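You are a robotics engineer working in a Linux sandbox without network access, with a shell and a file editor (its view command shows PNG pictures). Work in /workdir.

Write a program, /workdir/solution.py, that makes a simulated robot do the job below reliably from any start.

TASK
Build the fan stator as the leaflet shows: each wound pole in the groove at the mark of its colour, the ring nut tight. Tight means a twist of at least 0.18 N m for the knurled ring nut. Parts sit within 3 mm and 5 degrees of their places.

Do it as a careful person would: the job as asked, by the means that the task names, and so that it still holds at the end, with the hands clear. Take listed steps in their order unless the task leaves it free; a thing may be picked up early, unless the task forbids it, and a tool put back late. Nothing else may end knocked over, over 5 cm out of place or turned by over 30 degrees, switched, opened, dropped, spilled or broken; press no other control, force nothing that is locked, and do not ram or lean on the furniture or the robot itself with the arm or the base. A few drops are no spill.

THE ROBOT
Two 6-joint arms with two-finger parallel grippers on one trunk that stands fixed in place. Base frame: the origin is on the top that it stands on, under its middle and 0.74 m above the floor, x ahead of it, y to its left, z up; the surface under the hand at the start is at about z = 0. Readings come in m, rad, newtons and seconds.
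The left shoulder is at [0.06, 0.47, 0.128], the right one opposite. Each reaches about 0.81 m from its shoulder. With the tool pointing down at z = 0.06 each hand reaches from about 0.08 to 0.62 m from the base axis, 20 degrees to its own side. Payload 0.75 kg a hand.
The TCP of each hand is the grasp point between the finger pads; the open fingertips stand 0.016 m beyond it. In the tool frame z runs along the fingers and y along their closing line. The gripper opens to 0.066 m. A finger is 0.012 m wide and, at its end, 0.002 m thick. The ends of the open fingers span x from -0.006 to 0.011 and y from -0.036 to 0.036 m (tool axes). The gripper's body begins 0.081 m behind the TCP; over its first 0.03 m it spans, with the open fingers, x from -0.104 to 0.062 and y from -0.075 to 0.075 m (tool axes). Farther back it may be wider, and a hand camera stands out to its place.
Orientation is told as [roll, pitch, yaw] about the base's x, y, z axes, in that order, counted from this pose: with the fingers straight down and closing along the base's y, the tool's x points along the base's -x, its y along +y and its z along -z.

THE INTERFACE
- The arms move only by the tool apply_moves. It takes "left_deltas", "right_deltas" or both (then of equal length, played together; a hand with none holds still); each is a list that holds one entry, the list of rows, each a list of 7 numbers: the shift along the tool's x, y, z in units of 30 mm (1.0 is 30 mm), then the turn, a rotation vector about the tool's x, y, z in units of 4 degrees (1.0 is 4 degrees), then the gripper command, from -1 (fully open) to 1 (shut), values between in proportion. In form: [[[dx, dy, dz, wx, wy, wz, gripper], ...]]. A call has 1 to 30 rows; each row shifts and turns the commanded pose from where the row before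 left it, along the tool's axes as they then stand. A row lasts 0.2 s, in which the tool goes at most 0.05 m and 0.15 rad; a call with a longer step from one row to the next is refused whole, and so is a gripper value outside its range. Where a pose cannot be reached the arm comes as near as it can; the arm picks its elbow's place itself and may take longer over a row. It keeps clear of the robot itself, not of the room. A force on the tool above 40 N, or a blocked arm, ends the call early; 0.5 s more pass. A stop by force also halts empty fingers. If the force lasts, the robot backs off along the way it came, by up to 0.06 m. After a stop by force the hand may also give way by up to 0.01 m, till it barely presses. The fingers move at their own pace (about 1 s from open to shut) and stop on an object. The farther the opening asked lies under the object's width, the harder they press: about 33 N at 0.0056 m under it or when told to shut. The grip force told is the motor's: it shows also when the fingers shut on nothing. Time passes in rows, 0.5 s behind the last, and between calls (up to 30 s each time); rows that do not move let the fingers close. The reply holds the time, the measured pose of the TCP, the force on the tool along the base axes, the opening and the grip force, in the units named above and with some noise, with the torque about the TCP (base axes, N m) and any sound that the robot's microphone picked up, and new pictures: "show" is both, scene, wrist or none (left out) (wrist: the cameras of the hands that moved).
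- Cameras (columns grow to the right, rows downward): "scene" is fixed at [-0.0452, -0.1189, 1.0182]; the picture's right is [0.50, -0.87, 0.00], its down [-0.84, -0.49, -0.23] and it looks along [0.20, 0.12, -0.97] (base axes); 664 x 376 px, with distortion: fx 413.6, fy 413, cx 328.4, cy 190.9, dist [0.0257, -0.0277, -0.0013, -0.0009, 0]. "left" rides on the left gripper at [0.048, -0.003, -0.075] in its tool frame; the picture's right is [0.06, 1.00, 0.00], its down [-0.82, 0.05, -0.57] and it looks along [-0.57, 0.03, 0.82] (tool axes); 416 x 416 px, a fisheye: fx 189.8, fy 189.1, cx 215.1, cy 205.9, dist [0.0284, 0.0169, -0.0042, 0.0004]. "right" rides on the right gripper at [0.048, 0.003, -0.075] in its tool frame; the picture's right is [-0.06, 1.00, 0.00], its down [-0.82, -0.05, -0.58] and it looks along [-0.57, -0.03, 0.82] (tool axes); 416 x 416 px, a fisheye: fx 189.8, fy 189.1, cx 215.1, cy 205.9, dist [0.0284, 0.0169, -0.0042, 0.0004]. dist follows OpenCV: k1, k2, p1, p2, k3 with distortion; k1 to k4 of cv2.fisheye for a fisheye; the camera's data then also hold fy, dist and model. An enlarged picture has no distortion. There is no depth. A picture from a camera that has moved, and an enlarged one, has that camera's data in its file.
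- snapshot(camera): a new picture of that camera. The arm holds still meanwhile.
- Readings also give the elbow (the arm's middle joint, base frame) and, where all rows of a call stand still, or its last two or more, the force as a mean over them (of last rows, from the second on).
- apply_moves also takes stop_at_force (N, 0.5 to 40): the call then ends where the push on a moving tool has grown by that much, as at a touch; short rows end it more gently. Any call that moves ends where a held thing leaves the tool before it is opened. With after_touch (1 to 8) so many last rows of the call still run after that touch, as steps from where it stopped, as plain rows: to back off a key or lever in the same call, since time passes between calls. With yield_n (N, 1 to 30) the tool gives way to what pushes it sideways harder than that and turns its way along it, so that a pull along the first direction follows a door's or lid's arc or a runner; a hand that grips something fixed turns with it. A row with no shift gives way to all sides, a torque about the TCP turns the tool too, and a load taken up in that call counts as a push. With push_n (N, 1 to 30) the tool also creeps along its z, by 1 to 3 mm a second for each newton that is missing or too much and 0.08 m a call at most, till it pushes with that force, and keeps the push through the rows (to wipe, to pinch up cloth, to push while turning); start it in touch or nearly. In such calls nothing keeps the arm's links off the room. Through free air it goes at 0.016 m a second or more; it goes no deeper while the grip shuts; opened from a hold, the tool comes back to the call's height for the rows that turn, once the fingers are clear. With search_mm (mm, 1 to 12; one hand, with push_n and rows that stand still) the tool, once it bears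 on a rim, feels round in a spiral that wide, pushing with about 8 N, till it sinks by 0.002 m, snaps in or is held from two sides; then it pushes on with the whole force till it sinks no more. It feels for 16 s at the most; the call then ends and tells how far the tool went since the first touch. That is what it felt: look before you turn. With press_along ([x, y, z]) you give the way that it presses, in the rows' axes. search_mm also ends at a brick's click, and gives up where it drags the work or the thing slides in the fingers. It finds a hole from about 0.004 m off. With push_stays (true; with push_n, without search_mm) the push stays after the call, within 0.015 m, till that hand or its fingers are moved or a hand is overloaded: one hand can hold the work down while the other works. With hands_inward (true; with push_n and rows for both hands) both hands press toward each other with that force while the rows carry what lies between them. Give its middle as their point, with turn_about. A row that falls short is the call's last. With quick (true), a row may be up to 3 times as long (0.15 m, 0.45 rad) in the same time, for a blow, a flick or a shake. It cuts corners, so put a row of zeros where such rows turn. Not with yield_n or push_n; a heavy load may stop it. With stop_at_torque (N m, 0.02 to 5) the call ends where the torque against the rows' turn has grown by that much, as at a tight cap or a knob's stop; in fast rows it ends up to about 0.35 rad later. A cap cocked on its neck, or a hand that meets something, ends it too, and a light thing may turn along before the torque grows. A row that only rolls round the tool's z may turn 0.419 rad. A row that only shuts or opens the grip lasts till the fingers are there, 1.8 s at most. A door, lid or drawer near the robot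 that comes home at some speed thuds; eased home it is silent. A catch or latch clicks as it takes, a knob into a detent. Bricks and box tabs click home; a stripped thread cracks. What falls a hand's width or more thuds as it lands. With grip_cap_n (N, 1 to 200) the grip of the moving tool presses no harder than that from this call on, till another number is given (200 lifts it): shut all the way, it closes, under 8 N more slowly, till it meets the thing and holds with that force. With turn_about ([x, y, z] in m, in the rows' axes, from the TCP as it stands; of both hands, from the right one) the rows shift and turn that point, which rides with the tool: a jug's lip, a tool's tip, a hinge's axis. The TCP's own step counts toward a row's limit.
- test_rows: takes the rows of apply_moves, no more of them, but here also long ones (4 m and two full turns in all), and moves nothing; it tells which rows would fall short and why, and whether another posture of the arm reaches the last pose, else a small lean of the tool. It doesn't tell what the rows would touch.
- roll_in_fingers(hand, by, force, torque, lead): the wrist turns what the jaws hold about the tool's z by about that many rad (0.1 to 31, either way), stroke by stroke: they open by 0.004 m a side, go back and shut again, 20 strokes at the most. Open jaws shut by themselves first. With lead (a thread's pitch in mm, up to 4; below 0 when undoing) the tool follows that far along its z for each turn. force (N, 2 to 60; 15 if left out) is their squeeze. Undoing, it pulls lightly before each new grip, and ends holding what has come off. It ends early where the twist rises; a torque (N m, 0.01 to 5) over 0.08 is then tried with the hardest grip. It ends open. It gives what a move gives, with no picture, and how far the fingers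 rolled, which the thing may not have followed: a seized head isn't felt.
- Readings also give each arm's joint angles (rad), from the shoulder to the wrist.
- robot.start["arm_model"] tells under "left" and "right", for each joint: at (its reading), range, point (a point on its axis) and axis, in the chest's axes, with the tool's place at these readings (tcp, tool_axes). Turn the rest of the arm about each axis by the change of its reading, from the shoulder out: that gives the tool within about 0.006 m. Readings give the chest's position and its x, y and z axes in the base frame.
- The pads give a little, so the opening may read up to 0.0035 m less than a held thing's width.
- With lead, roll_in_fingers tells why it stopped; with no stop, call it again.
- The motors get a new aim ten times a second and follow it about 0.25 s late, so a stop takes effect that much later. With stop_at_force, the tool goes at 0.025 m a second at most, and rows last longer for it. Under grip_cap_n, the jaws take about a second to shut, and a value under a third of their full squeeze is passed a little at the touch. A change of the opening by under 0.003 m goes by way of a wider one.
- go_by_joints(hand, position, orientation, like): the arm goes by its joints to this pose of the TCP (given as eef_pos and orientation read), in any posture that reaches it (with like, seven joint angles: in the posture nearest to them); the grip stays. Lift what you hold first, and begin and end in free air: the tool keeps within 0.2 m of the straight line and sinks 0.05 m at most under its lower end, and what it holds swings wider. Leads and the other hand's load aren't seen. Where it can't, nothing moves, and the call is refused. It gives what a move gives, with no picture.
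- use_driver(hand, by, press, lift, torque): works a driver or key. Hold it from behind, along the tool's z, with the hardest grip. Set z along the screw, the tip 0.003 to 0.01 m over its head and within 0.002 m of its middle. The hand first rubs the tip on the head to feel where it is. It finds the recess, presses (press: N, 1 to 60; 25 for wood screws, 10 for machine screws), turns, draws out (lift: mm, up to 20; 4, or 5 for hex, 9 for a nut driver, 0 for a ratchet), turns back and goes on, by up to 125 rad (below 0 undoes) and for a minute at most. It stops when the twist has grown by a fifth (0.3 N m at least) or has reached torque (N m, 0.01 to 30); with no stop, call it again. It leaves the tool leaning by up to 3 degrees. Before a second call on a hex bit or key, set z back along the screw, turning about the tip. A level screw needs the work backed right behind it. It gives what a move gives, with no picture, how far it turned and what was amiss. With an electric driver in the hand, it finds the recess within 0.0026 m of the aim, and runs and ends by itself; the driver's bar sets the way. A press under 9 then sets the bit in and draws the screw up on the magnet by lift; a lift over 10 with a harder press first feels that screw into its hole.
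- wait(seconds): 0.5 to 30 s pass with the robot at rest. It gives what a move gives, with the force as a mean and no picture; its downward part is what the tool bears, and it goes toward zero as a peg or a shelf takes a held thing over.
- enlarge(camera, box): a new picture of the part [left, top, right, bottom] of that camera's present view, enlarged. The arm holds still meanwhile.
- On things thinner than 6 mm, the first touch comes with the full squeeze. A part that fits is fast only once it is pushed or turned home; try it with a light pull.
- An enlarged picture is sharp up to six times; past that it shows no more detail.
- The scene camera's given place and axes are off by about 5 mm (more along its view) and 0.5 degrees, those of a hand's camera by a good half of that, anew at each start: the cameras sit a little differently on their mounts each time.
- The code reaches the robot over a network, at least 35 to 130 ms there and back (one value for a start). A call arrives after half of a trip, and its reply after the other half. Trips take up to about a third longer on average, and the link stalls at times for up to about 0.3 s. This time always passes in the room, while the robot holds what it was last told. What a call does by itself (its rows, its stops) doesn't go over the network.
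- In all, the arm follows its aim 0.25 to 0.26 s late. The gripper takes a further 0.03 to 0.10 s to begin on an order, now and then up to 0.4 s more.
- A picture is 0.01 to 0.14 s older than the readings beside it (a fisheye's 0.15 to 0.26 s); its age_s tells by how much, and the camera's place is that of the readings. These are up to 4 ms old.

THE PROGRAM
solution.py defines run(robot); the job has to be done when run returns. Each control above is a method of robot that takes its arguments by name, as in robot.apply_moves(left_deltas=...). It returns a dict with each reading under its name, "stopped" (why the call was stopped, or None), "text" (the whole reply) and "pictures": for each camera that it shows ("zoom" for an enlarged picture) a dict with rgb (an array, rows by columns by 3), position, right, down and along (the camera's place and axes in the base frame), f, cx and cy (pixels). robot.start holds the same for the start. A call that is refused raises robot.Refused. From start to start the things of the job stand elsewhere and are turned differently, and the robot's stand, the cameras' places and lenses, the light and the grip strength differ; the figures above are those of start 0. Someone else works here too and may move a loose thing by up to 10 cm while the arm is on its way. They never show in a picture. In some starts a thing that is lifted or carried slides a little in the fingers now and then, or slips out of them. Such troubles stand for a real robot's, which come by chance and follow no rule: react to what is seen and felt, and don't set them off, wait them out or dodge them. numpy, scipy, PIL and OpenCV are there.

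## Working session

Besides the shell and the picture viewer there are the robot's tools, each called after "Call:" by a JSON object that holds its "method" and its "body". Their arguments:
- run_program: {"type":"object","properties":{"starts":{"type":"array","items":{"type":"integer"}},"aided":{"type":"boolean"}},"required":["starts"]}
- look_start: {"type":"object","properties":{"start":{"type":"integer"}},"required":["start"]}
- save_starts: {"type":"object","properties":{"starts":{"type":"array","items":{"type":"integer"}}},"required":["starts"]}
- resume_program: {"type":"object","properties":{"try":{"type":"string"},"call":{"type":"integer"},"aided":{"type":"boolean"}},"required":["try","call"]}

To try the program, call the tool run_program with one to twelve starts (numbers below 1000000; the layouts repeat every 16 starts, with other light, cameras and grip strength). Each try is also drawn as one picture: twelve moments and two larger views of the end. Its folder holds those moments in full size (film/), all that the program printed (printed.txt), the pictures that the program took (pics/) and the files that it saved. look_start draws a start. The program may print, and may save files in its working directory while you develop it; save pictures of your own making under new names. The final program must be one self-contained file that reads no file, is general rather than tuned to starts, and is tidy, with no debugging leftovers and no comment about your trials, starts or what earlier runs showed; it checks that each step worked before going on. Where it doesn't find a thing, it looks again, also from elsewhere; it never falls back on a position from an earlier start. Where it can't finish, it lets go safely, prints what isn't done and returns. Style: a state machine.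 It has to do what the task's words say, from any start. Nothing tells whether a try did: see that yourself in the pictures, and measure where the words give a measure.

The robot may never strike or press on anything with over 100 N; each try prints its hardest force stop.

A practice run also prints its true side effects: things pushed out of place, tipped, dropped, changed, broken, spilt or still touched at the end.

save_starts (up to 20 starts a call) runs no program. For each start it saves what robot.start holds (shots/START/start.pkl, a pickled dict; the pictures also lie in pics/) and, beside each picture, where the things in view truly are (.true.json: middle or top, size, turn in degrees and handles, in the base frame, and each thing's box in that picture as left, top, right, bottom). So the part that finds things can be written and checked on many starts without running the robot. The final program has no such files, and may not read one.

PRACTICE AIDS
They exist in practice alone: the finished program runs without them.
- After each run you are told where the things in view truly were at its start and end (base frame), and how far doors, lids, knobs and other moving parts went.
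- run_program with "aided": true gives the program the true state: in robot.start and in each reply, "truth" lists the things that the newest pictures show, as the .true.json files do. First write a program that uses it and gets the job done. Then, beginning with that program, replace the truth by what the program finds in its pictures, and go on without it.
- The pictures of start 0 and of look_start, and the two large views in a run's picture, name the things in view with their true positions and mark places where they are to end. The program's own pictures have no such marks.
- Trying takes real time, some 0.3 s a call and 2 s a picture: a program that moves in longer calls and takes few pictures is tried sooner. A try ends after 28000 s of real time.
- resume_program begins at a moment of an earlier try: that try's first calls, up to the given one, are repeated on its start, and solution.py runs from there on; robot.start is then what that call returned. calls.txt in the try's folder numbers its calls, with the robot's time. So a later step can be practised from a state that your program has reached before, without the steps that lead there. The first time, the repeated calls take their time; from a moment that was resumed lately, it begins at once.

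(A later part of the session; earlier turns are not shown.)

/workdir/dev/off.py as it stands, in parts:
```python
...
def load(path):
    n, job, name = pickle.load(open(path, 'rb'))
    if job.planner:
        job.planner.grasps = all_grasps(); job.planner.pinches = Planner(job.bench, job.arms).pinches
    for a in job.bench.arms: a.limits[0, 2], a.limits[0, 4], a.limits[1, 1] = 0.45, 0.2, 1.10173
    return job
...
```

View /tmp/m.png

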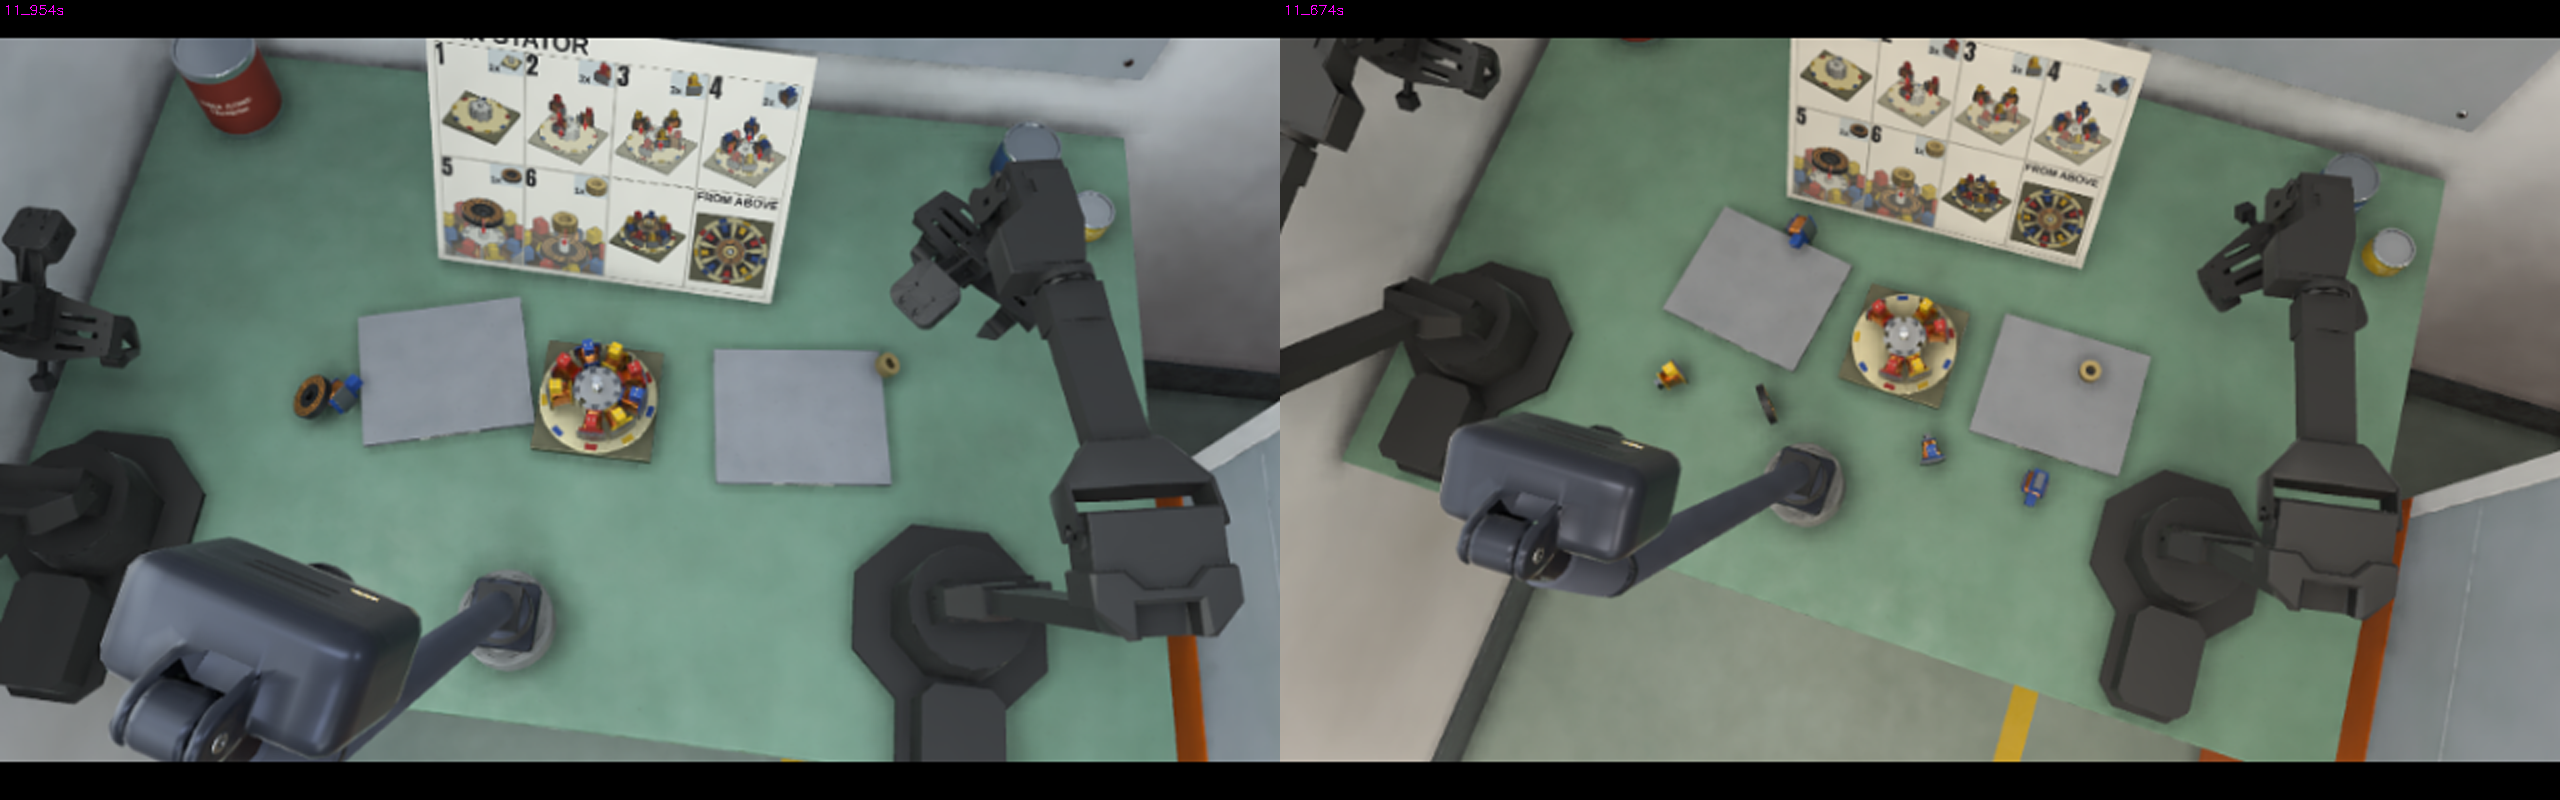

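```bash
cd /workdir; ls shots | tr '\n' ' '; echo; ls shots/13 shots/13/pics; python - <<'E'
import json,glob,numpy as np
for s in (13,14):
    f=glob.glob(f'shots/{s}/pics/*scene.true.json')+glob.glob(f'shots/{s}/*scene.true.json')
    d=json.load(open(f[0]))
    th=d if isinstance(d,list) else d.get('things',d)
    print(s)
    for t in th:
        p=t.get('middle',t.get('top'))
        print('  ',t.get('name'),p,t.get('size'),t.get('turn', t.get('turn_deg')), 'R=%.3f'%np.hypot(p[0]-.06,p[1]+.47), 'L=%.3f'%np.hypot(p[0]-.06,p[1]-.47))
E
```

```text
0 1 10 11 12 13 14 15 2 3 4 5 6 7 8 9 
shots/13:
pics
start.pkl

shots/13/pics:
000_left.json
000_left.png
000_left.true.json
000_right.json
000_right.png
000_right.true.json
000_scene.json
000_scene.png
000_scene.true.json
13Traceback (most recent call last):
  File "<stdin>", line 9, in <module>
TypeError: 'NoneType' object is not subscriptable
```

```bash
cd /workdir; cat src/i_planner.py
```

```text
# ---------------------------------------------------------------- choosing grasps and moves

# How far above its seat each part leaves the fingers, and at what height it first meets the hub.
LET_GO = {POLE: 0.0, RING: 6.5 * MM, NUT: 13.5 * MM}
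FIRST_TOUCH = {POLE: 20 * MM, RING: 25 * MM, NUT: 15 * MM}
# At this height a part is lined up; a pole then clears the bobbins of its neighbours.
LINE_UP = {POLE: 38 * MM, RING: 37 * MM, NUT: 27 * MM}
RING_SEAT, NUT_SEAT = HUB_TOP, HUB_TOP + 10 * MM
MOST_LEAN = 62 * DEG
# A round part that lies upside down is turned over in two quarter turns, by way of a stand on its rim.
TURNING_TILT = 48
# A stroke of the rake: how far (mm) it has come in toward the arm, how high it is over the part's crest,
# and by how many mrad the elbow presses it down. It bears hard at first, and eases off lest a part that tips is squeezed out.
RAKING = np.array([(3, 30, 0), (0, 0, 0), (0, 0, 30), (17, 0, 28), (26, -1, 22), (36, -3, 10), (50, -4, 10), (55, 45, 0)])
RIM_RESTS = [heading(yaw * DEG) for yaw in range(0, 360, 40)]

# A grasp's frame is the tool's in the part's; only a firm one serves for fitting the part to the hub.
Grasp = collections.namedtuple("Grasp", "frame width opening cost firm")
# A move takes the part to its seat, given in the hub's frame, or to a stand on the bench; with neither, it serves as a rake.
Move = collections.namedtuple("Move", "cost arm part grasp stand seat")


def grasps_of(shape, centre, width, tilts, reaches, firm_tilts=(), shun=None):
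    """Grasps that close along the y of the frame centre, tilted about it, by (depth, rise, cost) of the fingertips."""
    grasps = []
    for flip, tilt, (depth, rise, extra), margin in itertools.product((0, np.pi), tilts, reaches, (14 * MM, 8 * MM)):
        frame = centre @ pose(turn(Y * tilt * DEG), rise * MM * Z) @ tool_down(flip, -depth * MM * Z)
        opening = min(width + margin, WIDEST)
        points = apply(inverse(frame), shape.points)
        if shun and shun.gap(apply(frame, fingers(width).corners)).min() < 2.6 * MM:
            continue
        if all(fingers(gap).gap(points).min() > 1.4 * MM for gap in (width + 4 * MM, opening)):
            firm = tilt in firm_tilts and rise == 0
            if firm and shape is NUT:
                frame = frame @ shift(FINGERTIPS * X)
            awkward = min(abs(tilt), 45) / 100 + 0.6 * (margin < 10 * MM) + 0.5 * (shape is POLE and firm and flip > 0)
            grasps.append(Grasp(frame, width, opening, extra + awkward, firm))
    return grasps


def all_grasps():
    """A pole is held by its terminal block or, only to shift it, over its body; ring and nut by their rims."""
    terminal, tilts, around = shift(np.array([47.4, 0, 38]) * MM), range(-90, 91, 15), range(0, 360, 15)
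    reaches = [(5.5, 0, 0), (4.3, 0, 0.1), (3, 0, 0.2), (3, 2.5, 0.5), (0, 1.5, 0.8), (2, 5, 1.0)]
    plain = [(3, 0, 0.2), (0.5, 0, 0.5)]
    pole = (grasps_of(POLE, terminal, 11.6 * MM, tilts, reaches, (0, 15, 30), BOBBIN)
            + grasps_of(POLE, terminal @ pose(turn(Z * 90 * DEG)), 14 * MM, tilts, reaches, shun=BOBBIN)
            + grasps_of(POLE, pose(turn(X * 90 * DEG), np.array([46.5, 0, 22.5]) * MM), 45 * MM, around, plain)
            + grasps_of(POLE, pose(turn(Z * 90 * DEG), np.array([39.6, 0, 15]) * MM), 38.2 * MM, around, plain)
            + grasps_of(POLE, shift(np.array([30.3, 0, 15]) * MM), 17.8 * MM, range(-165, 0, 15), [(4, 0, 0.4), (2, 0, 0.7)]))
    ring, nut = [], []
    for across in (turn(Z * yaw * DEG) for yaw in range(0, 180, 20)):
        for grasps, shape, width, depth, firm in ((ring, RING, 54 * MM, 2, (0, -15, 15)), (nut, NUT, 27.8 * MM, 3, (0,))):
            centre, rise = pose(across, shape.centre), 8.7 - shape.centre[2] / MM
            grasps += grasps_of(shape, centre, width, firm + (-30, 30, -90, 90, 180), [(depth, 0, 0), (0, 0, 0.4)], firm)
            for side, tilt in ((1, TURNING_TILT), (-1, 180 - TURNING_TILT)):
                grasps += grasps_of(shape, centre, width, (-tilt, tilt), [(3, side * rise, 0.2)])
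    return {POLE: pole, RING: ring, NUT: nut}


def over_floor(tools):
    """Whether the hand's body stays off the bench at these frames of the tool."""
    return (tools[..., 2, :3] @ BODY_CORNERS.T).min(-1) + tools[..., 2, 3] > 8 * MM


def rests(shape):
    """Those of a shape's own directions that can point upward when it rests on the bench."""
    return POLE_RESTS if shape is POLE else [Z, -Z] + RIM_RESTS


def resting(shape, up, yaw, spot):
    """The pose of a shape that rests on the spot with this direction of its own upward."""
    rotation = turn(Z * yaw) @ (swing(up, Z) if up[2] > -1 else turn(X * np.pi))
    return pose(rotation, spot - rotation @ shape.centre * (1, 1, 0) - Z * (shape.corners @ up).min())


def spun_like(frame, other):
    """The pose of a round part, spun about its own axis to be most like the other."""
    return pose(swing(other[:3, 2], frame[:3, 2]) @ other[:3, :3], frame[:3, 3])


def centred(hold, grasp):
    """A part's pose in the tool's frame once the closing fingers have pushed it to their middle."""
    return shift(-Y * apply(hold, grasp.frame[:3, 3])[1]) @ hold


class Planner:
    """Finds the next move: to the seat if one grasp serves at both ends, else by way of a stand on the bench."""

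    def __init__(self, bench, arms):
        self.bench, self.arms, self.grasps = bench, arms, all_grasps()
        self.pinches = grasps_of(RING, pose(turn(X * 90 * DEG), RING.centre), 10 * MM, range(0, 360, 15), [(-21, 0, 0)])
        self.failed = []

    def seats(self, kind):
        """The free places of this kind, each as the list of its poses in the hub's frame."""
        if kind not in MARKS:
            return [[pose(turn(Z * yaw * DEG), Z * (RING_SEAT if kind == COPPER else NUT_SEAT)) for yaw in range(0, 360, 30)]]
        free = [k for k in range(MARKS.index(kind), GROOVES, 3) if k not in self.bench.filled()]
        return [[pose(turn(Z * PITCH * k), DISC_TOP * Z)] for k in free]

    def stands(self, part, ups=(Z,)):
        """Poses in which the part can be put down on a free and flat spot, and what speaks against each."""
        bench = self.bench
        spots = (raster(31, 25 * MM) + bench.middle * (1, 1, 0)).reshape(-1, 3)
        spots = spots[(spots[:, 0] > 0.06) & (spots[:, 0] < bench.middle[0] + 0.12)]
        rim = np.array(circle(part.shape.radius + 4 * MM, 12)) @ np.eye(2, 3)
        heights = 20 * MM - bench.floor_gap(spots[:, None] + rim + 20 * MM * Z)
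        spots[:, 2] = heights.max(1)
        room = bench.gap(spots + 20 * MM * Z, part) - part.shape.radius
        chosen = (np.ptp(heights, axis=1) < 0.5 * MM) & (room > 12 * MM)
        costs = 2 * norm(spots - part.middle) + 2 * norm(spots - bench.middle) + 30 * np.maximum(0.04 - room, 0)
        chosen &= costs <= np.sort(np.r_[costs[chosen], np.full(1001, np.inf)])[1000 // len(ups)]
        turns = np.array([resting(part.shape, up, yaw * DEG, np.zeros(3)) for up in ups for yaw in range(0, 360, 30)])
        frames = np.repeat(turns[None], chosen.sum(), 0)
        frames[..., :3, 3] += spots[chosen, None]
        return frames.reshape(-1, 4, 4), np.repeat(costs[chosen], len(turns))

    def efforts(self, arm, frames, grasps):
        """For each pose of a part and each grasp, how awkward it is for the arm; infinite where out of reach."""
        tools = np.asarray(frames)[:, None] @ np.reshape([grasp.frame for grasp in grasps], (-1, 4, 4))
        lean = np.arccos(np.clip(-tools[..., 2, 2], -1, 1))
        costs = np.full(lean.shape, np.inf)
        near = (lean < MOST_LEAN) & (norm(tools[..., :3, 3] - arm.shoulder) < 0.82)
        near[near] = over_floor(tools[near])
        joints = arm.solve(arm.stages(tools[near]))
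        room = np.minimum(joints - arm.limits[0], arm.limits[1] - joints).min((1, 2))
        usable = (room > 0.03) & (np.ptp(joints, axis=1).max(1) < 0.7)
        costs[near] = np.where(usable, 1.5 * lean[near] ** 2 + 3 * np.maximum(0.3 - room, 0), np.inf)
        return costs

    def crowding(self, arm, part, frame, grasp, placing=False, leeway=0.0):
        """How little room the hand has for this grasp of the part at this pose; infinite where it has none."""
        joints = arm.solve(arm.stages(frame @ grasp.frame))
        floor = np.clip(self.bench.floor_gap(apply(frame, part.shape.corners)).min(), -4 * MM, 2 * MM)
        opening = min(grasp.opening, grasp.width + 8 * MM) if placing else grasp.opening
        spare = leeway + self.bench.clearance(arm, joints, opening, part, floor=floor, alone=True)
        return np.inf if spare.min() < 0 or spare[2:].min() < 4 * MM else max(0, 1 - spare.min() / (5 * MM))

    def allows(self, arm, part, frame, grasp):
        """Whether a planned grasp still serves, now that the part has been seen from nearby."""
        return np.isfinite(self.efforts(arm, [frame], [grasp])[0, 0]) and np.isfinite(self.crowding(arm, part, frame, grasp, leeway=1 * MM))

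    def repeats(self, arm, tool):
        """How often the arm has failed at about this frame of the tool."""
        return sum(one is arm and norm(difference(tool, other) * np.repeat([15, 1], 3)) < 0.4 for one, other in self.failed)

    def picks(self, arm, part, frame, grasps=None):
        """The best grasps, of these or of all, by which the arm can take the part from this pose, with their costs."""
        grasps = grasps or self.grasps[part.shape]
        costs = self.efforts(arm, [frame], grasps)[0] + [grasp.cost for grasp in grasps]
        picks, served = [], []
        for index in np.argsort(costs)[:np.isfinite(costs).sum()]:
            grasp = grasps[index]
            key = tuple(grasp.frame[:3, :3].round(2).ravel())
            cost = np.inf if key in served else costs[index] + self.crowding(arm, part, frame, grasp)
            if np.isfinite(cost):
                served.append(key)
                picks.append((cost + 1.5 * self.repeats(arm, frame @ grasp.frame), grasp))
        return picks

    def transfers(self, arm, part, picks, goals, costs=0.0):
        """Yields cost, grasp and the goal's number for the ways to put the part down, the likely best first."""
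        totals = self.efforts(arm, goals, [grasp for _, grasp in picks]) + [cost for cost, _ in picks] + np.reshape(costs, (-1, 1))
        for index in np.argsort(totals, axis=None)[:min(np.isfinite(totals).sum(), 400)]:
            goal, pick = np.unravel_index(index, totals.shape)
            cost = totals[goal, pick] + self.crowding(arm, part, goals[goal], picks[pick][1], placing=True)
            if np.isfinite(cost):
                yield cost, picks[pick][1], goal

    def release_poses(self, part, seats):
        return self.bench.hub @ shift(LET_GO[part.shape] * Z) @ np.array(seats)

    def direct(self, part, frame, places):
        """For each place, the best move of the part from this pose to it, or None."""
        firm = [grasp for grasp in self.grasps[part.shape] if grasp.firm]
        picks = [(arm, self.picks(arm, part, frame, firm)) for arm in self.arms]
        moves = []
        for seats in places:
            ways = [Move(cost, arm, part, grasp, None, seats[goal]) for arm, own in picks for cost, grasp, goal in
                    itertools.islice(self.transfers(arm, part, own, self.release_poses(part, seats)), 3)]
            moves.append(min(ways, key=lambda move: move.cost, default=None))
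        return moves

    def staged(self, part, frame, places):
        """A move to an upright stand from which the part can go straight to one of the places, or None."""
        stands, costs = self.stands(part)
        firm = [grasp for grasp in self.grasps[part.shape] if grasp.firm and grasp.cost < 0.9]
        ends = self.release_poses(part, sum(places, []))
        costs += np.min([(self.efforts(arm, stands, firm) + self.efforts(arm, ends, firm).min(0)
                          + [grasp.cost for grasp in firm]).min(1) for arm in self.arms], 0)
        return self.aside(part, frame, stands, costs, lambda stand: any(self.direct(part, stand, places)))

    def twice_staged(self, part, frame, places):
        """A move to a stand, on any side of the part, from which it can be stood upright, or None."""
        stands, costs = self.stands(part, rests(part.shape))
        onward = {tuple(grasp.frame[:3, :3].round(2).ravel()): grasp for grasp in self.grasps[part.shape]
                  if grasp.frame[2, 2] < -np.cos(MOST_LEAN) and over_floor(grasp.frame)}
        costs += np.concatenate([np.min([self.efforts(arm, some, list(onward.values())).min(1) for arm in self.arms], 0)
                                 for some in np.array_split(stands, 8)])
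        return self.aside(part, frame, stands, costs, lambda stand: self.staged(part, stand, places))

    def aside(self, part, frame, stands, costs, leads_on):
        """The best move to one of the stands that passes the test, or None."""
        moves = []
        for arm in self.arms:
            tried = [frame]
            for cost, grasp, goal in self.transfers(arm, part, self.picks(arm, part, frame), stands, costs):
                if len(tried) > 8:
                    break
                if all(norm(difference(stands[goal], other) * np.repeat([20, 1], 3)) > 0.9 for other in tried):
                    tried.append(stands[goal])
                    if leads_on(stands[goal]):
                        moves.append(Move(cost, arm, part, grasp, stands[goal], None))
                        break
        return min(moves, key=lambda move: move.cost, default=None)

    def any_stand(self, arm, part, grasp):
        """A stand, upright if may be, for a part that the arm holds by this grasp, or None."""
        for ups in ([Z], POLE_RESTS[1:]) if part.shape is POLE else ([Z], RIM_RESTS, [-Z]):
            stands, costs = self.stands(part, ups)
            for _, _, goal in self.transfers(arm, part, [(0, grasp)], stands, costs):
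                if not self.repeats(arm, stands[goal] @ grasp.frame):
                    return stands[goal]
        return None

    def next_move(self, parts):
        """The next move toward the hub for one of these parts, all of one kind, or None."""
        places = self.seats(parts[0].kind)
        table = [self.direct(part, part.frame, places) for part in parts]
        pairings = [[row[k] for row, k in zip(table, order)] for order in itertools.permutations(range(len(places)), len(parts))]
        moves = min(pairings, key=lambda pairing: sum(move.cost if move else 8 for move in pairing))
        if any(moves):
            return min(filter(None, moves), key=lambda move: move.cost)
        staged = (plan(part, part.frame, places) for plan in (self.staged, self.twice_staged) for part in parts)
        return next(filter(None, staged), None)

    def hinders(self, other, parts):
        """Whether there would be a move for one of the parts if the other were not there."""
        self.bench.parts.remove(other)
        move = self.next_move(parts)
        self.bench.parts.append(other)
        return move is not None

    def clearing_move(self, parts):
        """A move that only takes a neighbour, or one of these parts, to a handier place; None if there is none."""
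        gaps = {other: min(norm(other.middle - part.middle) for part in parts)
                for other in self.bench.parts if other.seat is None and other not in parts}
        near = sorted((other for other in gaps if gaps[other] < 0.17), key=gaps.get)
        in_the_way = [other for other in near[:4] if self.hinders(other, parts)]
        for part in in_the_way + parts + [other for other in near if gaps[other] < 0.075]:
            stands, costs = self.stands(part, rests(part.shape))
            places = stands[:, :3, 3]
            costs += 8 * np.min([np.abs(norm(places - arm.shoulder) - 0.38) for arm in self.arms], 0)
            costs += np.where(np.min([norm(places - one.middle) for one in parts], 0) < 0.14, 9, 0) + (stands[:, 2, 2] < 0.9)
            move = self.aside(part, part.frame, stands, costs, lambda stand: True)
            if move:
                return move
        return None

    def out_of_reach(self):
        """The loose parts that lie too far off for any grasp."""
        return [part for part in self.bench.parts if part.seat is None and part.shape is not RING
                and all(norm(part.middle - arm.shoulder) > 0.7 and not self.picks(arm, part, part.frame) for arm in self.arms)]

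    def raking_move(self, parts):
        """If one of the parts is out of reach: a move that pinches the ring by its faces, or stands it on its rim for that."""
        ring = next((part for part in self.bench.parts if part.shape is RING and part.seat is None), None)
        far, hold = self.out_of_reach(), inverse(self.pinches[0].frame)
        if not ring or not set(far) & set(parts):
            return None
        arm = next((arm for part in far for arm in self.arms if self.stroke(arm, part, hold) is not None), None)
        if not arm:
            return None
        for cost, grasp in sorted(self.picks(arm, ring, ring.frame, self.pinches), key=lambda pick: pick[0]):
            return Move(cost, arm, ring, grasp, None, None)
        stands, costs = self.stands(ring, RIM_RESTS)
        return self.aside(ring, ring.frame, stands, costs, lambda stand: self.picks(arm, ring, stand, self.pinches))

    def stroke(self, arm, part, hold):
        """Postures in which the ring, held so, comes down on a far part, draws it in and rises again; or None.

        The ring slopes down over the part's crest as steeply, and laps over it as far, as the arm's length allows.
        """
        outward, corners = unit((part.middle - arm.shoulder) * (1, 1, 0)), apply(part.frame, part.shape.corners)
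        top = corners[corners[:, 2] > corners[:, 2].max() - 3 * MM]
        crest = top.mean(0) + outward * ((top - top.mean(0)) @ outward).max()
        load, rim = apply(hold, RING.corners[::4]), apply(hold, RING.centre) + 27 * MM * Z
        way = np.array([pose(turn(np.cross(Z, outward) * 0.3 * inward * DEG), crest + (up * Z - inward * outward) * MM)
                        for inward, up, _ in RAKING])
        choices = np.array(list(itertools.product(np.arange(-15, 18, 0.5), np.arange(16, 50, 0.5), (1, -1))))
        laps, slopes, sides = choices[np.argsort(-choices @ (1, 0.3, 0))].T
        holds = np.tile(np.eye(4), (len(laps), 1, 1))
        holds[:, :3, :3] = np.c_[np.cross(outward, Z), -Z, outward] @ spin(X, -slopes * DEG) @ spin(Z, np.arccos(sides))
        holds[:, :3, 3] = (holds[:, :3, :3] @ (np.c_[0 * laps, -5 * sides, laps] * MM - rim)[..., None])[..., 0]
        for skew in (0, -20, 20):
            joints = arm.solve(way @ pose(turn(Z * skew * DEG)) @ holds[:, None])
            usable = arm.allows(joints - arm.offsets, -0.12).all(1) & arm.allows(joints[:, [0, -1]], -0.05).all(1)
            for index in np.flatnonzero(usable & (joints[:, :-2, 2].min(1) > 0.47))[:2400:11]:
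                if self.bench.clearance(arm, joints[index], 10 * MM, part, load).min() > 0:
                    return joints[index] + np.outer(RAKING[:, 2] / 1000, np.eye(6)[2])
        return None
```

```bash
cd /workdir; cat src/m_job.py | head -330
```

```text
# ---------------------------------------------------------------- the job

# Places that the survey looks at, from the middle of the bench and mirrored for the right side.
SURVEY_PLACES = [(0.10, 0.25), (-0.13, 0.20), (0.0, 0.40), (-0.1, 0.0), (0.22, 0.35), (-0.25, 0.3), (0.05, 0.1)]
# The last joint's angle at the start of a stroke on the nut, and the stroke's length (rad).
STROKE_START, STROKE = -2.7, 5.4
# Twists in N m. The nut gets an ample one, or else all that the pads can give before they slip.
TIGHT_TWIST, AMPLE_TWIST, WRIST_FRICTION = 0.18, 0.29, 0.05
# A nut that sinks below this height over its seat without being turned is upside down: the thread takes it one way only.
LOWEST_BEARING = 8 * MM
# A pole that shows more skew than this in its groove is straightened.
MOST_SKEW = 2.5 * DEG
# The tries that one part may take, and how many of them may go on raking it in.
MOST_TRIES, MOST_RAKING = 60, 45


class Job:
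    """A state machine: each state is a method that returns the next state, or None at the end."""

    def __init__(self, robot):
        self.robot, self.scene = robot, Eye(robot, "scene")
        self.arms = [Arm(robot, side) for side in ("left", "right")]
        self.bench = Bench(self.arms, shift(0.25 * X))
        self.lookout, self.planner = Lookout(self.bench), None
        self.chance = np.random.default_rng(0)
        self.busy = list(self.arms)
        self.move, self.resume = None, self.find_hub
        self.tries = self.fittings = self.searches = self.inspections = 0
        self.nut_heights, self.nut_twists = [], []
        self.hub_lost = False

    def step(self, state):
        try:
            return state()
        except (Halted, self.robot.Refused) as trouble:
            print("An arm was held up:", trouble)
            self.tries += 1
            return self.recover if self.tries < MOST_TRIES else self.give_up("the arms are held up again and again")

    # ------------------------------------------------------------ moves

    def reach(self, arm, frames, costs=0.0):
        """Takes the arm to the nearest of these tool frames that it can get to; returns whether there was one."""
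        joints = arm.solve(np.array(frames))
        costs = np.where(arm.allows(joints), costs + np.abs(joints - arm.joints) @ (1, 1, 1, 0.4, 0.4, 0.25), np.inf)
        order = np.argsort(costs)[:min(80, np.isfinite(costs).sum())]
        if len(order):
            order = order[self.bench.clearance(arm, joints[order], WIDEST, arm.load, floor=0.05) > 0.01]
        return any(self.travel(arm, joints[index]) for index in order[:3])

    def travel(self, arm, joints):
        way = arm.allows(joints, -0.06) and self.bench.route(arm, joints)
        if way:
            arm.follow(way)
        return bool(way)

    def park(self, arm):
        places = [tool_down(yaw * DEG, (0.34, arm.outward * y, 0.19)) for y in (0.42, 0.36) for yaw in range(-180, 180, 45)]
        parked = self.reach(arm, places, np.repeat([0, 1], 8))
        if parked and arm in self.busy:
            self.busy.remove(arm)
        return parked

    def take_turn(self, arm):
        """Clears the middle of the bench for this arm."""
        for other in self.busy[:]:
            if other is not arm and other in self.arms:
                self.park(other)
        if arm and arm not in self.busy:
            self.busy.append(arm)

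    def overlook(self, arm, point, distance, whim=0.0):
        """Aims the hand's camera at the point from above; the whim makes it pick another side each time."""
        leans = np.array([(0, 20), (0, 5), (0, 35), (0, -10), (20, 20), (-20, 20)])
        frames = arm.sightlines(point, distance, leans)
        self.take_turn(arm)
        arm.opening_asked = WIDEST
        slant = np.tile(norm(leans - leans[0]) / 30, len(frames) // len(leans))
        return self.reach(arm, frames, slant + whim * self.chance.random(len(frames)))

    def nearest_arm(self, point):
        return min(self.arms, key=lambda arm: norm(arm.shoulder - point))

    def withdraw(self, arm, opening):
        """Opens the fingers, draws them back from the part and raises the hand."""
        arm.let_go(opening)
        for frame in arm.stages(arm.tool)[1:3]:
            arm.glide(frame, 0.008, free=False)

    def sight_load(self, doubt=0.2 * MM, guided=None):
        """Measures how the part sits in the hand; returns whether it is there and held as it was taken."""
        arm = self.move.arm
        return self.move.grasp.width - arm.opening < 6 * MM and self.lookout.track_load(arm, doubt, guided)

    # ------------------------------------------------------------ getting to know the place

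    def find_hub(self):
        right = self.arms[1]
        for arm in self.arms:
            arm.synchronise()
        found = self.lookout.search_hub(self.scene)
        for attempt in range(4):
            if not found:
                self.bench.middle[1] = -0.1
                self.overlook(right, self.bench.hub[:3, 3] - 0.05 * Y * attempt, 0.33, attempt)
                found = self.lookout.search_hub(right) or self.lookout.search_hub(self.scene)
        if not found:
            return self.give_up("the hub stand was not found")
        self.bench.centre_on_hub()
        self.resume = self.clear_arms
        return self.clear_arms

    def clear_arms(self):
        for arm in self.arms[::-1] + self.arms[1:]:
            if arm in self.busy:
                self.park(arm)
        for arm in self.busy:
            print(f"The {arm.name} arm has no room to unfold and stays where it is.")
        self.arms = [arm for arm in self.arms if arm not in self.busy]
        self.resume = self.calibrate
        return self.calibrate if self.arms else self.give_up("no arm can move")

    def calibrate(self):
        calibration = Calibration(self.bench.arms, self.bench.hub)
        for arm in self.arms:
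            self.take_turn(arm)
            leans = np.array(list(itertools.product((-20, 0, 20), (-5, 15, 35))))
            visited, count, tips_found = [], 0, False
            while count < 6 and len(visited) < 12:
                frames = arm.sightlines(apply(self.bench.hub, DISC_TOP * Z), 0.24 if count else 0.27, leans)
                apart = [norm((arm.solve(frames) - joints) * (2, 2, 2, 1, 1, 0.5)) for joints in visited]
                if not self.reach(arm, frames, -6 * np.min(apart, 0) if visited else 0):
                    break
                visited.append(arm.joints)
                seen = self.lookout.sight_hub(arm)
                if seen is not None:
                    calibration.add(arm, seen)
                    self.bench.hub = calibration.hub
                    count += 1
                if count >= 4:
                    self.bench.paint(arm.snapshot())
                    tips_found = arm.find_fingertips() if count == 6 or not tips_found else True
            if count < 3:
                return self.give_up(f"the {arm.name} camera could not be calibrated")
        self.bench.centre_on_hub()
        self.bench.outline_leaflet()
        self.planner, self.resume = Planner(self.bench, self.arms), self.survey
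        return self.survey

    def survey(self):
        for number, (x, y) in enumerate(SURVEY_PLACES):
            for side in (-1, 1) if number % 2 == 0 else (1, -1):
                point = self.bench.middle + (x, side * y, 0)
                arm = self.nearest_arm(point)
                wanted = self.lookout.missing() or (number < 2 and not self.searches)
                if wanted and self.overlook(arm, point, 0.3, self.searches):
                    self.lookout.look(arm)
        self.bench.outline_leaflet()
        self.bench.outline_flats()
        self.searches += 1
        self.resume = self.choose
        return self.choose

    def refind_hub(self):
        """Looks from several sides for a hub stand that is no longer where it was."""
        self.tries += 1
        for whim in range(4):
            if whim == 1:
                self.take_turn(None)
                self.lookout.search_hub(self.scene)
            arm = self.nearest_arm(self.bench.hub[:3, 3])
            if self.overlook(arm, self.bench.hub[:3, 3], 0.28, whim) and self.lookout.spot_hub(arm):
                self.hub_lost = False
                self.lookout.look(arm)
                return self.choose
        return self.give_up("the hub stand is no longer to be found")

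    # ------------------------------------------------------------ fetching a part

    def choose(self):
        if self.hub_lost:
            return self.refind_hub
        parts = self.bench.parts
        seated = collections.Counter(part.kind for part in parts if part.seat is not None)
        kind = next((kind for kind in LEAFLET_STEPS if seated[kind] < LEAFLET_STEPS.count(kind)), None)
        if kind is None:
            return self.inspect if self.nut_done else self.visit_nut
        if kind == COPPER and not self.inspections:
            return self.inspect
        self.tries += 1
        loose = [part for part in parts if part.kind == kind and part.seat is None]
        if self.tries > MOST_TRIES:
            return self.give_up(f"a {NAMES[kind]} could not be " + ("brought to the hub" if loose else "found"))
        if not loose:
            self.tries += 6
            return self.survey
        if kind == BRASS and (np.array(self.misfit(loose[0], shift(NUT_SEAT * Z))) < (4 * MM, 20 * MM, 6 * DEG)).all():
            loose[0].seat = inverse(self.bench.hub) @ loose[0].frame
            return self.visit_nut
        self.fittings, self.nut_heights = 0, []
        self.move = self.planner.next_move(loose) or self.tries < MOST_RAKING - 3 and self.planner.raking_move(loose)
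        if self.move:
            return self.approach
        self.tries += 6
        for part in loose:
            arm = self.nearest_arm(part.middle)
            if self.overlook(arm, part.middle, 0.2, 1.5):
                self.lookout.check_on(arm, part)
        loose = [part for part in loose if part in parts]
        self.move = loose and (self.planner.next_move(loose) or self.planner.clearing_move(loose))
        return self.approach if self.move else self.survey

    def approach(self):
        _, arm, part, grasp, _, _ = self.move
        self.take_turn(arm)
        arm.opening_asked = grasp.opening
        planned = part.frame @ grasp.frame
        if not self.travel(arm, arm.solve(arm.stages(planned)[2])):
            self.planner.failed.append((arm, planned))
            return self.choose
        self.lookout.check_on(arm, part)
        if part not in self.bench.parts:
            return self.choose
        if part.shape is not POLE:
            part.frame = spun_like(part.frame, planned @ inverse(grasp.frame))
        moved = difference(part.frame @ grasp.frame, planned)
        unchanged = norm(moved[:3]) < 18 * MM and norm(moved[3:]) < 12 * DEG
        return self.grasp if unchanged and self.planner.allows(arm, part, part.frame, grasp) else self.choose

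    def grasp(self):
        _, arm, part, grasp, _, _ = self.move
        arm.glide(arm.stages(part.frame @ grasp.frame)[1])
        planned = part.frame @ grasp.frame
        if not self.lookout.track(arm, part) or norm(difference(part.frame @ grasp.frame, planned)[:3]) > 9 * MM:
            arm.glide(arm.stages(planned)[2])
            return self.choose
        arm.close_in(part.frame @ grasp.frame)
        arm.grip(0, grip_cap_n=200)
        if not -4.5 * MM < arm.opening - grasp.width < 3 * MM:
            self.planner.failed.append((arm, planned))
            self.withdraw(arm, grasp.opening)
            return self.choose
        arm.take(part, centred(inverse(arm.tool) @ part.frame, grasp))
        arm.glide(arm.stages(arm.tool)[3], 0.008)
        if not self.sight_load(1.5 * MM):
            self.planner.failed.append((arm, planned))
            return self.put_aside
        return self.carry if self.move.seat is not None else self.set_down if self.move.stand is not None else self.rake

    def rake(self):
        """Draws in, with the held ring, a part that no hand reaches; puts the ring down when none is left."""
        arm, ring = self.move.arm, self.move.part
        for part in self.planner.out_of_reach():
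            stroke = self.planner.stroke(arm, part, ring.hold)
            if self.tries < MOST_RAKING and stroke is not None and self.travel(arm, stroke[0]):
                self.tries += 1
                in_sight = self.lookout.revisit(arm, part) and self.lookout.track(arm, part)
                stroke = self.planner.stroke(arm, part, ring.hold) if in_sight else None
                if stroke is not None:
                    arm.sweep(stroke[1:])
                self.lookout.check_on(arm, part)
                return self.rake if self.sight_load() else self.put_aside
        return self.put_aside

    def lose(self):
        """Looks for a part that has slipped out of the fingers."""
        _, arm, part, grasp, _, _ = self.move
        print(f"The {part.name} has slipped out of the fingers.")
        self.bench.parts.remove(part)
        arm.let_go(grasp.opening)
        arm.rise_to(0.11)
        arm.grip(WIDEST)
        if self.move.seat is not None and self.misfit(part, self.move.seat)[0] < 15 * MM:
            self.bench.parts.append(part)
            return self.check_seat
        self.lookout.look(arm)
        for point in (part.middle, self.bench.middle):
            if self.lookout.missing() and self.overlook(arm, point * (1, 1, 0), 0.26):
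                self.lookout.look(arm)
        return self.choose

    def put_aside(self):
        """Lifts a part that can't go where it was meant to, and finds a stand for it."""
        arm, part = self.move.arm, self.move.part
        if arm.opening < 1 * MM:
            return self.lose
        self.tries += 1
        arm.rise_to(arm.tool[2, 3] + SHAFT_TOP + 5 * MM - apply(part.frame, part.shape.corners)[:, 2].min())
        self.sight_load()
        stand = self.planner.any_stand(arm, part, self.move.grasp._replace(frame=inverse(part.hold)))
        if stand is None or self.tries > MOST_TRIES:
            return self.give_up(f"the {part.name} could not be put down")
        self.move = self.move._replace(stand=stand, seat=None)
        return self.set_down

    def set_down(self):
        _, arm, part, grasp, stand, _ = self.move
        if not self.travel(arm, arm.solve(arm.stages(stand @ inverse(part.hold))[3])):
            self.planner.failed.append((arm, stand @ inverse(part.hold)))
            return self.put_aside
        if not self.sight_load() and arm.opening < 1 * MM:
            return self.lose
        self.lookout.look(arm, 0.25)
        if self.bench.gap(apply(stand, part.shape.corners), part).min() < 4 * MM:
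            return self.put_aside
        arm.glide(shift(8 * MM * Z) @ stand @ inverse(part.hold))
        arm.press(3)
        self.withdraw(arm, min(grasp.opening, grasp.width + 12 * MM))
        self.lookout.check_on(arm, part)
        return self.choose

    # ------------------------------------------------------------ fitting a part to the hub

    def aim(self, height):
        """The tool's frame that puts the held part this far above its seat."""
        part = self.move.part
        play = 0.5 * MM * X * (part.shape is POLE)
        return self.bench.hub @ self.move.seat @ shift(play + height * Z) @ inverse(part.hold)

    def misfit(self, part, seat):
        """How far a part's inner end lies beside its seat, how far above it, and by what angle it is off."""
        frame = inverse(self.bench.hub @ seat) @ part.frame
        if part.shape is not POLE:
            return norm(frame[:2, 3]), frame[2, 3], np.arccos(min(frame[2, 2], 1))
        off = apply(frame, DOVETAIL) - DOVETAIL
        return norm(off[:2] - (0.4 * MM, 0)), off[2], norm(turn_vector(frame[:3, :3]))

    def measure(self):
        """Measures hub and held part from one place; returns whether both are as the move needs them."""
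        _, arm, part, _, _, seat = self.move
```

```bash
cd /workdir; cat src/m_job.py | tail -n +331
```

```text
        self.hub_lost = not self.lookout.spot_hub(arm)
        height = self.misfit(part, seat)[1]
        guided = self.bench.hub @ seat @ shift(height * Z) if height < FIRST_TOUCH[part.shape] - 5 * MM else None
        return not self.hub_lost and self.sight_load(guided=guided)

    def carry(self):
        arm, part = self.move.arm, self.move.part
        height = LET_GO[part.shape] + LIFT
        if part.shape is NUT:
            ahead = arm.solve(self.aim(height))[5] * arm.signs[5] - STROKE_START
            self.move = self.move._replace(seat=self.move.seat @ pose(turn(Z * np.nan_to_num(ahead))))
        return self.align if self.travel(arm, arm.solve(self.aim(height))) and self.measure() else self.put_aside

    def align(self):
        """Brings the part over its seat, till the pictures show it there."""
        arm, part = self.move.arm, self.move.part
        self.fittings += 1
        height = LINE_UP[part.shape]
        if self.fittings > 4 or not arm.allows(arm.solve(np.array([self.aim(height), self.aim(0)])), -0.06).all():
            return self.put_aside
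        if norm((self.aim(height) - arm.tool)[:2, 3]) > 6 * MM:
            arm.rise_to(self.aim(LET_GO[part.shape] + LIFT)[2, 3])
            arm.glide(self.aim(LET_GO[part.shape] + LIFT))
        arm.glide(self.aim(height), 0.008)
        for _ in range(4):
            if not self.measure():
                return self.put_aside
            beside, _, angle = self.misfit(part, self.move.seat)
            if beside < 1.2 * MM and angle < 2 * DEG:
                break
            arm.land(self.aim(height), 0.8 * MM)
        return self.lower

    def lower(self):
        """Lets the part down till it bears, feels for the opening if need be, and measures how deep it went."""
        arm, part = self.move.arm, self.move.part
        touch, deep = FIRST_TOUCH[part.shape], LET_GO[part.shape] + 2.5 * MM
        arm.glide(self.aim(touch + 2.5 * MM), 0.004)
        arm.press(3.5, rows=6 if part.shape is RING else 14)
        for pushes_left in range(3, -1, -1):
            if not self.measure():
                return self.put_aside
            beside, height, angle = self.misfit(part, self.move.seat)
            if part.shape is NUT and height < LOWEST_BEARING:
                return self.lift_off
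            if height < deep and beside < 1.8 * MM and angle < (3 if part.shape is NUT else 7) * DEG:
                return self.start_nut if part.shape is NUT else self.release
            if part.shape is NUT or beside > 3.5 * MM or angle > 7 * DEG or not pushes_left:
                break
            if height > touch - 3.5 * MM:
                if pushes_left < 3:
                    break
                arm.press(4, rows=3, search_mm=3)
            elif part.shape is RING:
                arm.glide(shift((LET_GO[RING] - height) * Z) @ arm.tool, 0.004, free=False)
            else:
                arm.press(8 - pushes_left, rows=12)
        arm.rise_to(arm.tool[2, 3] + LINE_UP[part.shape] - height)
        return self.align

    def release(self):
        self.withdraw(self.move.arm, min(self.move.grasp.width + 10 * MM, WIDEST))
        return self.check_seat

    def check_seat(self):
        """Looks, from several sides if need be, whether the part that was let go is on its seat."""
        _, arm, part, _, _, seat = self.move
        height = self.seat_height(arm, part, seat)
        if height is not None and (height < 3.5 * MM or part.shape is NUT):
            part.seat = seat @ shift(height * Z * (part.shape is NUT))
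            part.frame = self.bench.hub @ part.seat
            self.tries *= part.shape is NUT
        else:
            part.seat = None
            self.lookout.check_on(arm, part)
        return self.choose

    def seat_height(self, arm, part, seat):
        for whim in range(3):
            if whim and not self.overlook(arm, apply(self.bench.hub @ seat, part.shape.centre), 0.16, whim):
                continue
            if self.lookout.spot_hub(arm):
                height = self.lookout.height_over(arm, part, seat)
                if height is not None:
                    return height
        return None

    # ------------------------------------------------------------ screwing the nut down

    @property
    def nut(self):
        return next(part for part in self.bench.parts if part.kind == BRASS)

    @property
    def nut_done(self):
        """Whether the nut has an ample twist, a good one after two goes, or has had all its goes."""
        goes, twist = len(self.nut_twists), max(self.nut_twists, default=0)
        return twist > AMPLE_TWIST or goes > 1 and twist > TIGHT_TWIST + 0.03 or goes > 4

    def lift_off(self):
        """Takes back, with a light pull, a nut that the thread has not caught."""
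        arm, nut = self.move.arm, self.nut
        print("The thread has not caught the ring nut.")
        side = turned_over(NUT) if self.misfit(nut, self.move.seat)[1] < LOWEST_BEARING else np.eye(4)
        arm.grip(0, grip_cap_n=6)
        arm.take(nut, inverse(arm.tool) @ nut.frame @ side)
        arm.rise_to(arm.tool[2, 3] + 15 * MM)
        arm.grip(0, grip_cap_n=200)
        return self.put_aside

    def start_nut(self):
        """Turns the nut onto the thread before it is let go for the first time."""
        arm, nut = self.move.arm, self.move.part
        arm.grip(0, grip_cap_n=12)
        arm.roll(STROKE_START + STROKE - arm.rolled, 0.3, push_n=3)
        arm.let_go(42 * MM)
        nut.seat = inverse(self.bench.hub) @ nut.frame
        return self.screw

    def visit_nut(self):
        """Comes back to a nut that is on the shaft but not yet tight."""
        arm = self.nearest_arm(self.nut.middle)
        self.move = Move(0, arm, self.nut, self.planner.grasps[NUT][0], None, shift(NUT_SEAT * Z))
        self.tries += 1
        if self.tries > MOST_TRIES:
            return self.give_up("the ring nut could not be screwed down")
        self.take_turn(arm)
        arm.opening_asked = 42 * MM
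        if not self.travel(arm, arm.solve(shift(HOVER * Z) @ self.over_nut())):
            raise Halted("there is no way to the nut")
        if self.nut_height() is None:
            return self.check_seat
        arm.glide(self.over_nut(), 0.008, free=False)
        return self.screw

    def nut_height(self):
        arm = self.move.arm
        return self.lookout.height_over(arm, self.nut, self.move.seat) if self.lookout.spot_hub(arm) else None

    def over_nut(self, roll=STROKE_START):
        """The tool's frame at this roll of the last joint, about on the nut's axis; the fingertips clear the ring."""
        arm, foot = self.move.arm, self.nut.frame[:3, 3]
        height = max(foot[2] + 2.5 * MM, apply(self.bench.hub, NUT_SEAT * Z)[2] + 3.5 * MM) - foot[2]
        upright = pose(self.bench.hub[:3, :3], foot) @ tool_down(0, height * Z)
        offset = shift(arm.tips * (0.65, 1, 0))
        ahead = arm.solve(upright @ offset)[5] * arm.signs[5] - roll
        return upright @ pose(turn(-Z * ahead)) @ offset

    def off_nut(self):
        """How far the fingers have got beside the nut."""
        arm = self.move.arm
        return norm((self.over_nut(arm.rolled) - arm.tool)[:2, 3])

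    def screw(self):
        """One stroke: back with open fingers, a look at the nut, and forward under a moderate grip."""
        arm, heights = self.move.arm, self.nut_heights
        arm.let_go(42 * MM)
        if self.off_nut() > 4 * MM:
            arm.glide(self.over_nut(arm.rolled), 0.005, free=False)
        arm.roll(STROKE_START - arm.rolled, 0.41, rest=2)
        height = self.nut_height()
        if height is None:
            return self.release
        if len(heights) > 30:
            return self.give_up("the ring nut does not go down")
        heights.append(height)
        self.nut.seat = inverse(self.bench.hub) @ self.nut.frame
        arm.close_in(self.over_nut())
        if len(heights) > 5 and (max(heights[-6:]) < 2.5 * MM or min(heights[-6:]) > 9.5 * MM):
            return self.lift_off
        arm.grip(0, grip_cap_n=18)
        if abs(arm.opening - 27 * MM) > 3 * MM:
            return self.release
        if abs(apply(inverse(arm.tool), self.nut.middle)[0]) > 5.5 * MM:
            return self.screw
        if height > 10 * MM:
            arm.roll(STROKE, 0.3, push_n=3)
            return self.screw
        if height > 3 * MM:
            return self.tighten if arm.roll(STROKE, 0.19, stop_at_torque=0.12) else self.screw
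        return self.tighten if arm.roll(STROKE - 1, 0.1, stop_at_torque=0.12) else self.screw

    def tighten(self):
        """Grips afresh and hard, and turns in small steps till the wrist feels the twist or the pads slip."""
        arm, twist = self.move.arm, 0.0
        if arm.rolled > STROKE_START + STROKE - 0.9:
            return self.screw
        arm.let_go(36 * MM)
        arm.close_in(self.over_nut(arm.rolled))
        arm.grip(0, grip_cap_n=200)
        width = arm.opening
        for _ in range(18):
            arm.roll(0.03, 0.05)
            if arm.opening < width - 0.6 * MM:
                break
            twist = max(twist, arm.torque[2] - WRIST_FRICTION)
            if twist > AMPLE_TWIST:
                break
        else:
            arm.roll(0.4, 0.05, stop_at_torque=AMPLE_TWIST)
        arm.synchronise()
        if twist > 0.12:
            self.nut_twists.append(twist)
            self.nut_heights = []
        if not self.nut_done:
            return self.screw
        self.withdraw(arm, 42 * MM)
        self.nut.seat = shift(NUT_SEAT * Z)
        return self.inspect

    # ------------------------------------------------------------ ends

    def inspect(self):
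        """Looks over all that is on the hub, before the ring goes on and at the end."""
        arm, fitted = self.move.arm, [part for part in self.bench.parts if part.seat is not None]
        self.inspections += 1
        misfits = {}
        for whim in range(3):
            doubtful = [part for part in fitted if part not in misfits or misfits[part][0] > 3 * MM]
            if doubtful and self.overlook(arm, apply(self.bench.hub, HUB_TOP * Z), 0.17, whim) and self.lookout.spot_hub(arm):
                misfits.update(self.lookout.seatings(arm, doubtful))
        twists = {part: twist for part, (height, twist) in misfits.items() if part.shape is POLE and height < 4 * MM}
        for part, twist in twists.items():
            if abs(twist) > MOST_SKEW and self.inspections < 9:
                move = self.planner.direct(part, part.frame, [[part.seat]])[0]
                if move:
                    untwist = nudged(np.eye(4), np.r_[0, 0, 0, -twist * Z], DOVETAIL)
                    self.move = move._replace(grasp=move.grasp._replace(frame=untwist @ move.grasp.frame))
                    return self.straighten
        if not self.nut_done:
            for part in fitted:
                if part not in twists and len(twists) > 5:
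                    part.seat = None
            return self.choose
        faults = [part for part in fitted if part not in misfits or misfits[part][0] > 4 * MM or abs(misfits[part][1]) > 5 * DEG]
        self.park(arm)
        for part in faults:
            print(f"Not done: a {part.name} does not show square on its seat.")
        if max(self.nut_twists) < TIGHT_TWIST:
            print(f"Not done: the fingers slip on the ring nut at {max(self.nut_twists):.2f} N m.")
        elif not faults:
            print(f"The stator is built, and the ring nut is tight with {max(self.nut_twists):.2f} N m.")
        return None

    def straighten(self):
        """Squares a pole that is twisted in its groove, by closing the fingers on it where it should be."""
        _, arm, part, grasp, _, _ = self.move
        self.take_turn(arm)
        arm.opening_asked = grasp.opening
        if self.travel(arm, arm.solve(arm.stages(part.frame @ grasp.frame)[2])) and self.lookout.track(arm, part):
            arm.glide(arm.stages(part.frame @ grasp.frame)[1])
            for _ in range(7):
                if not self.lookout.track(arm, part):
                    break
                off = (inverse(arm.tool) @ part.frame @ grasp.frame)[:3, 3]
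                if abs(off[1]) < 0.5 * MM and norm(off) < 2.5 * MM:
                    arm.grip(0, grip_cap_n=20)
                    break
                arm.glide(part.frame @ grasp.frame, 0.005, free=False)
            self.withdraw(arm, grasp.opening)
        return self.inspect

    def recover(self):
        """Notes what was being tried, and gets the hands back into free air after a stop."""
        if self.move:
            _, arm, part, grasp, stand, _ = self.move
            self.planner.failed.append((arm, (stand if arm.load and stand is not None else part.frame) @ grasp.frame))
        for arm in self.busy:
            if arm.load:
                return self.put_aside
            if arm in self.arms and arm.tool[2, 3] < 0.1:
                if arm.opening_asked < arm.opening:
                    arm.let_go(min(arm.opening + 10 * MM, WIDEST))
                arm.rise_to(0.1)
        return self.resume

    def give_up(self, reason):
        """Lets go of what is held, clears the hands away and tells what is left to do."""
        for arm in self.arms:
            with contextlib.suppress(Halted, self.robot.Refused):
                if arm.load:
                    points = apply(arm.load.hold, arm.load.shape.corners)
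                    for _ in range(4):
                        room = self.bench.clearance(arm, arm.joints[None], arm.opening, arm.load, points)[0]
                        arm.glide(shift(-max(room, 0) * Z) @ arm.tool, 0.008, free=False)
                    arm.press(3, rows=14)
                if arm.tool[2, 3] < 0.1 or arm.load:
                    arm.let_go(min(arm.opening + 12 * MM, WIDEST))
                    arm.rise_to(arm.tool[2, 3] + 0.06)
                self.park(arm)
        left = collections.Counter(NAMES[kind] for kind in LEAFLET_STEPS)
        left.subtract(part.name for part in self.bench.parts if part.seat is not None)
        print(f"Not done, because {reason}. Still to fit:", ", ".join(left.elements()) or "nothing", "- the nut is not tight.")
        return None


def run(robot):
    job = Job(robot)
    state = job.find_hub
    while state:
        state = job.step(state)
```

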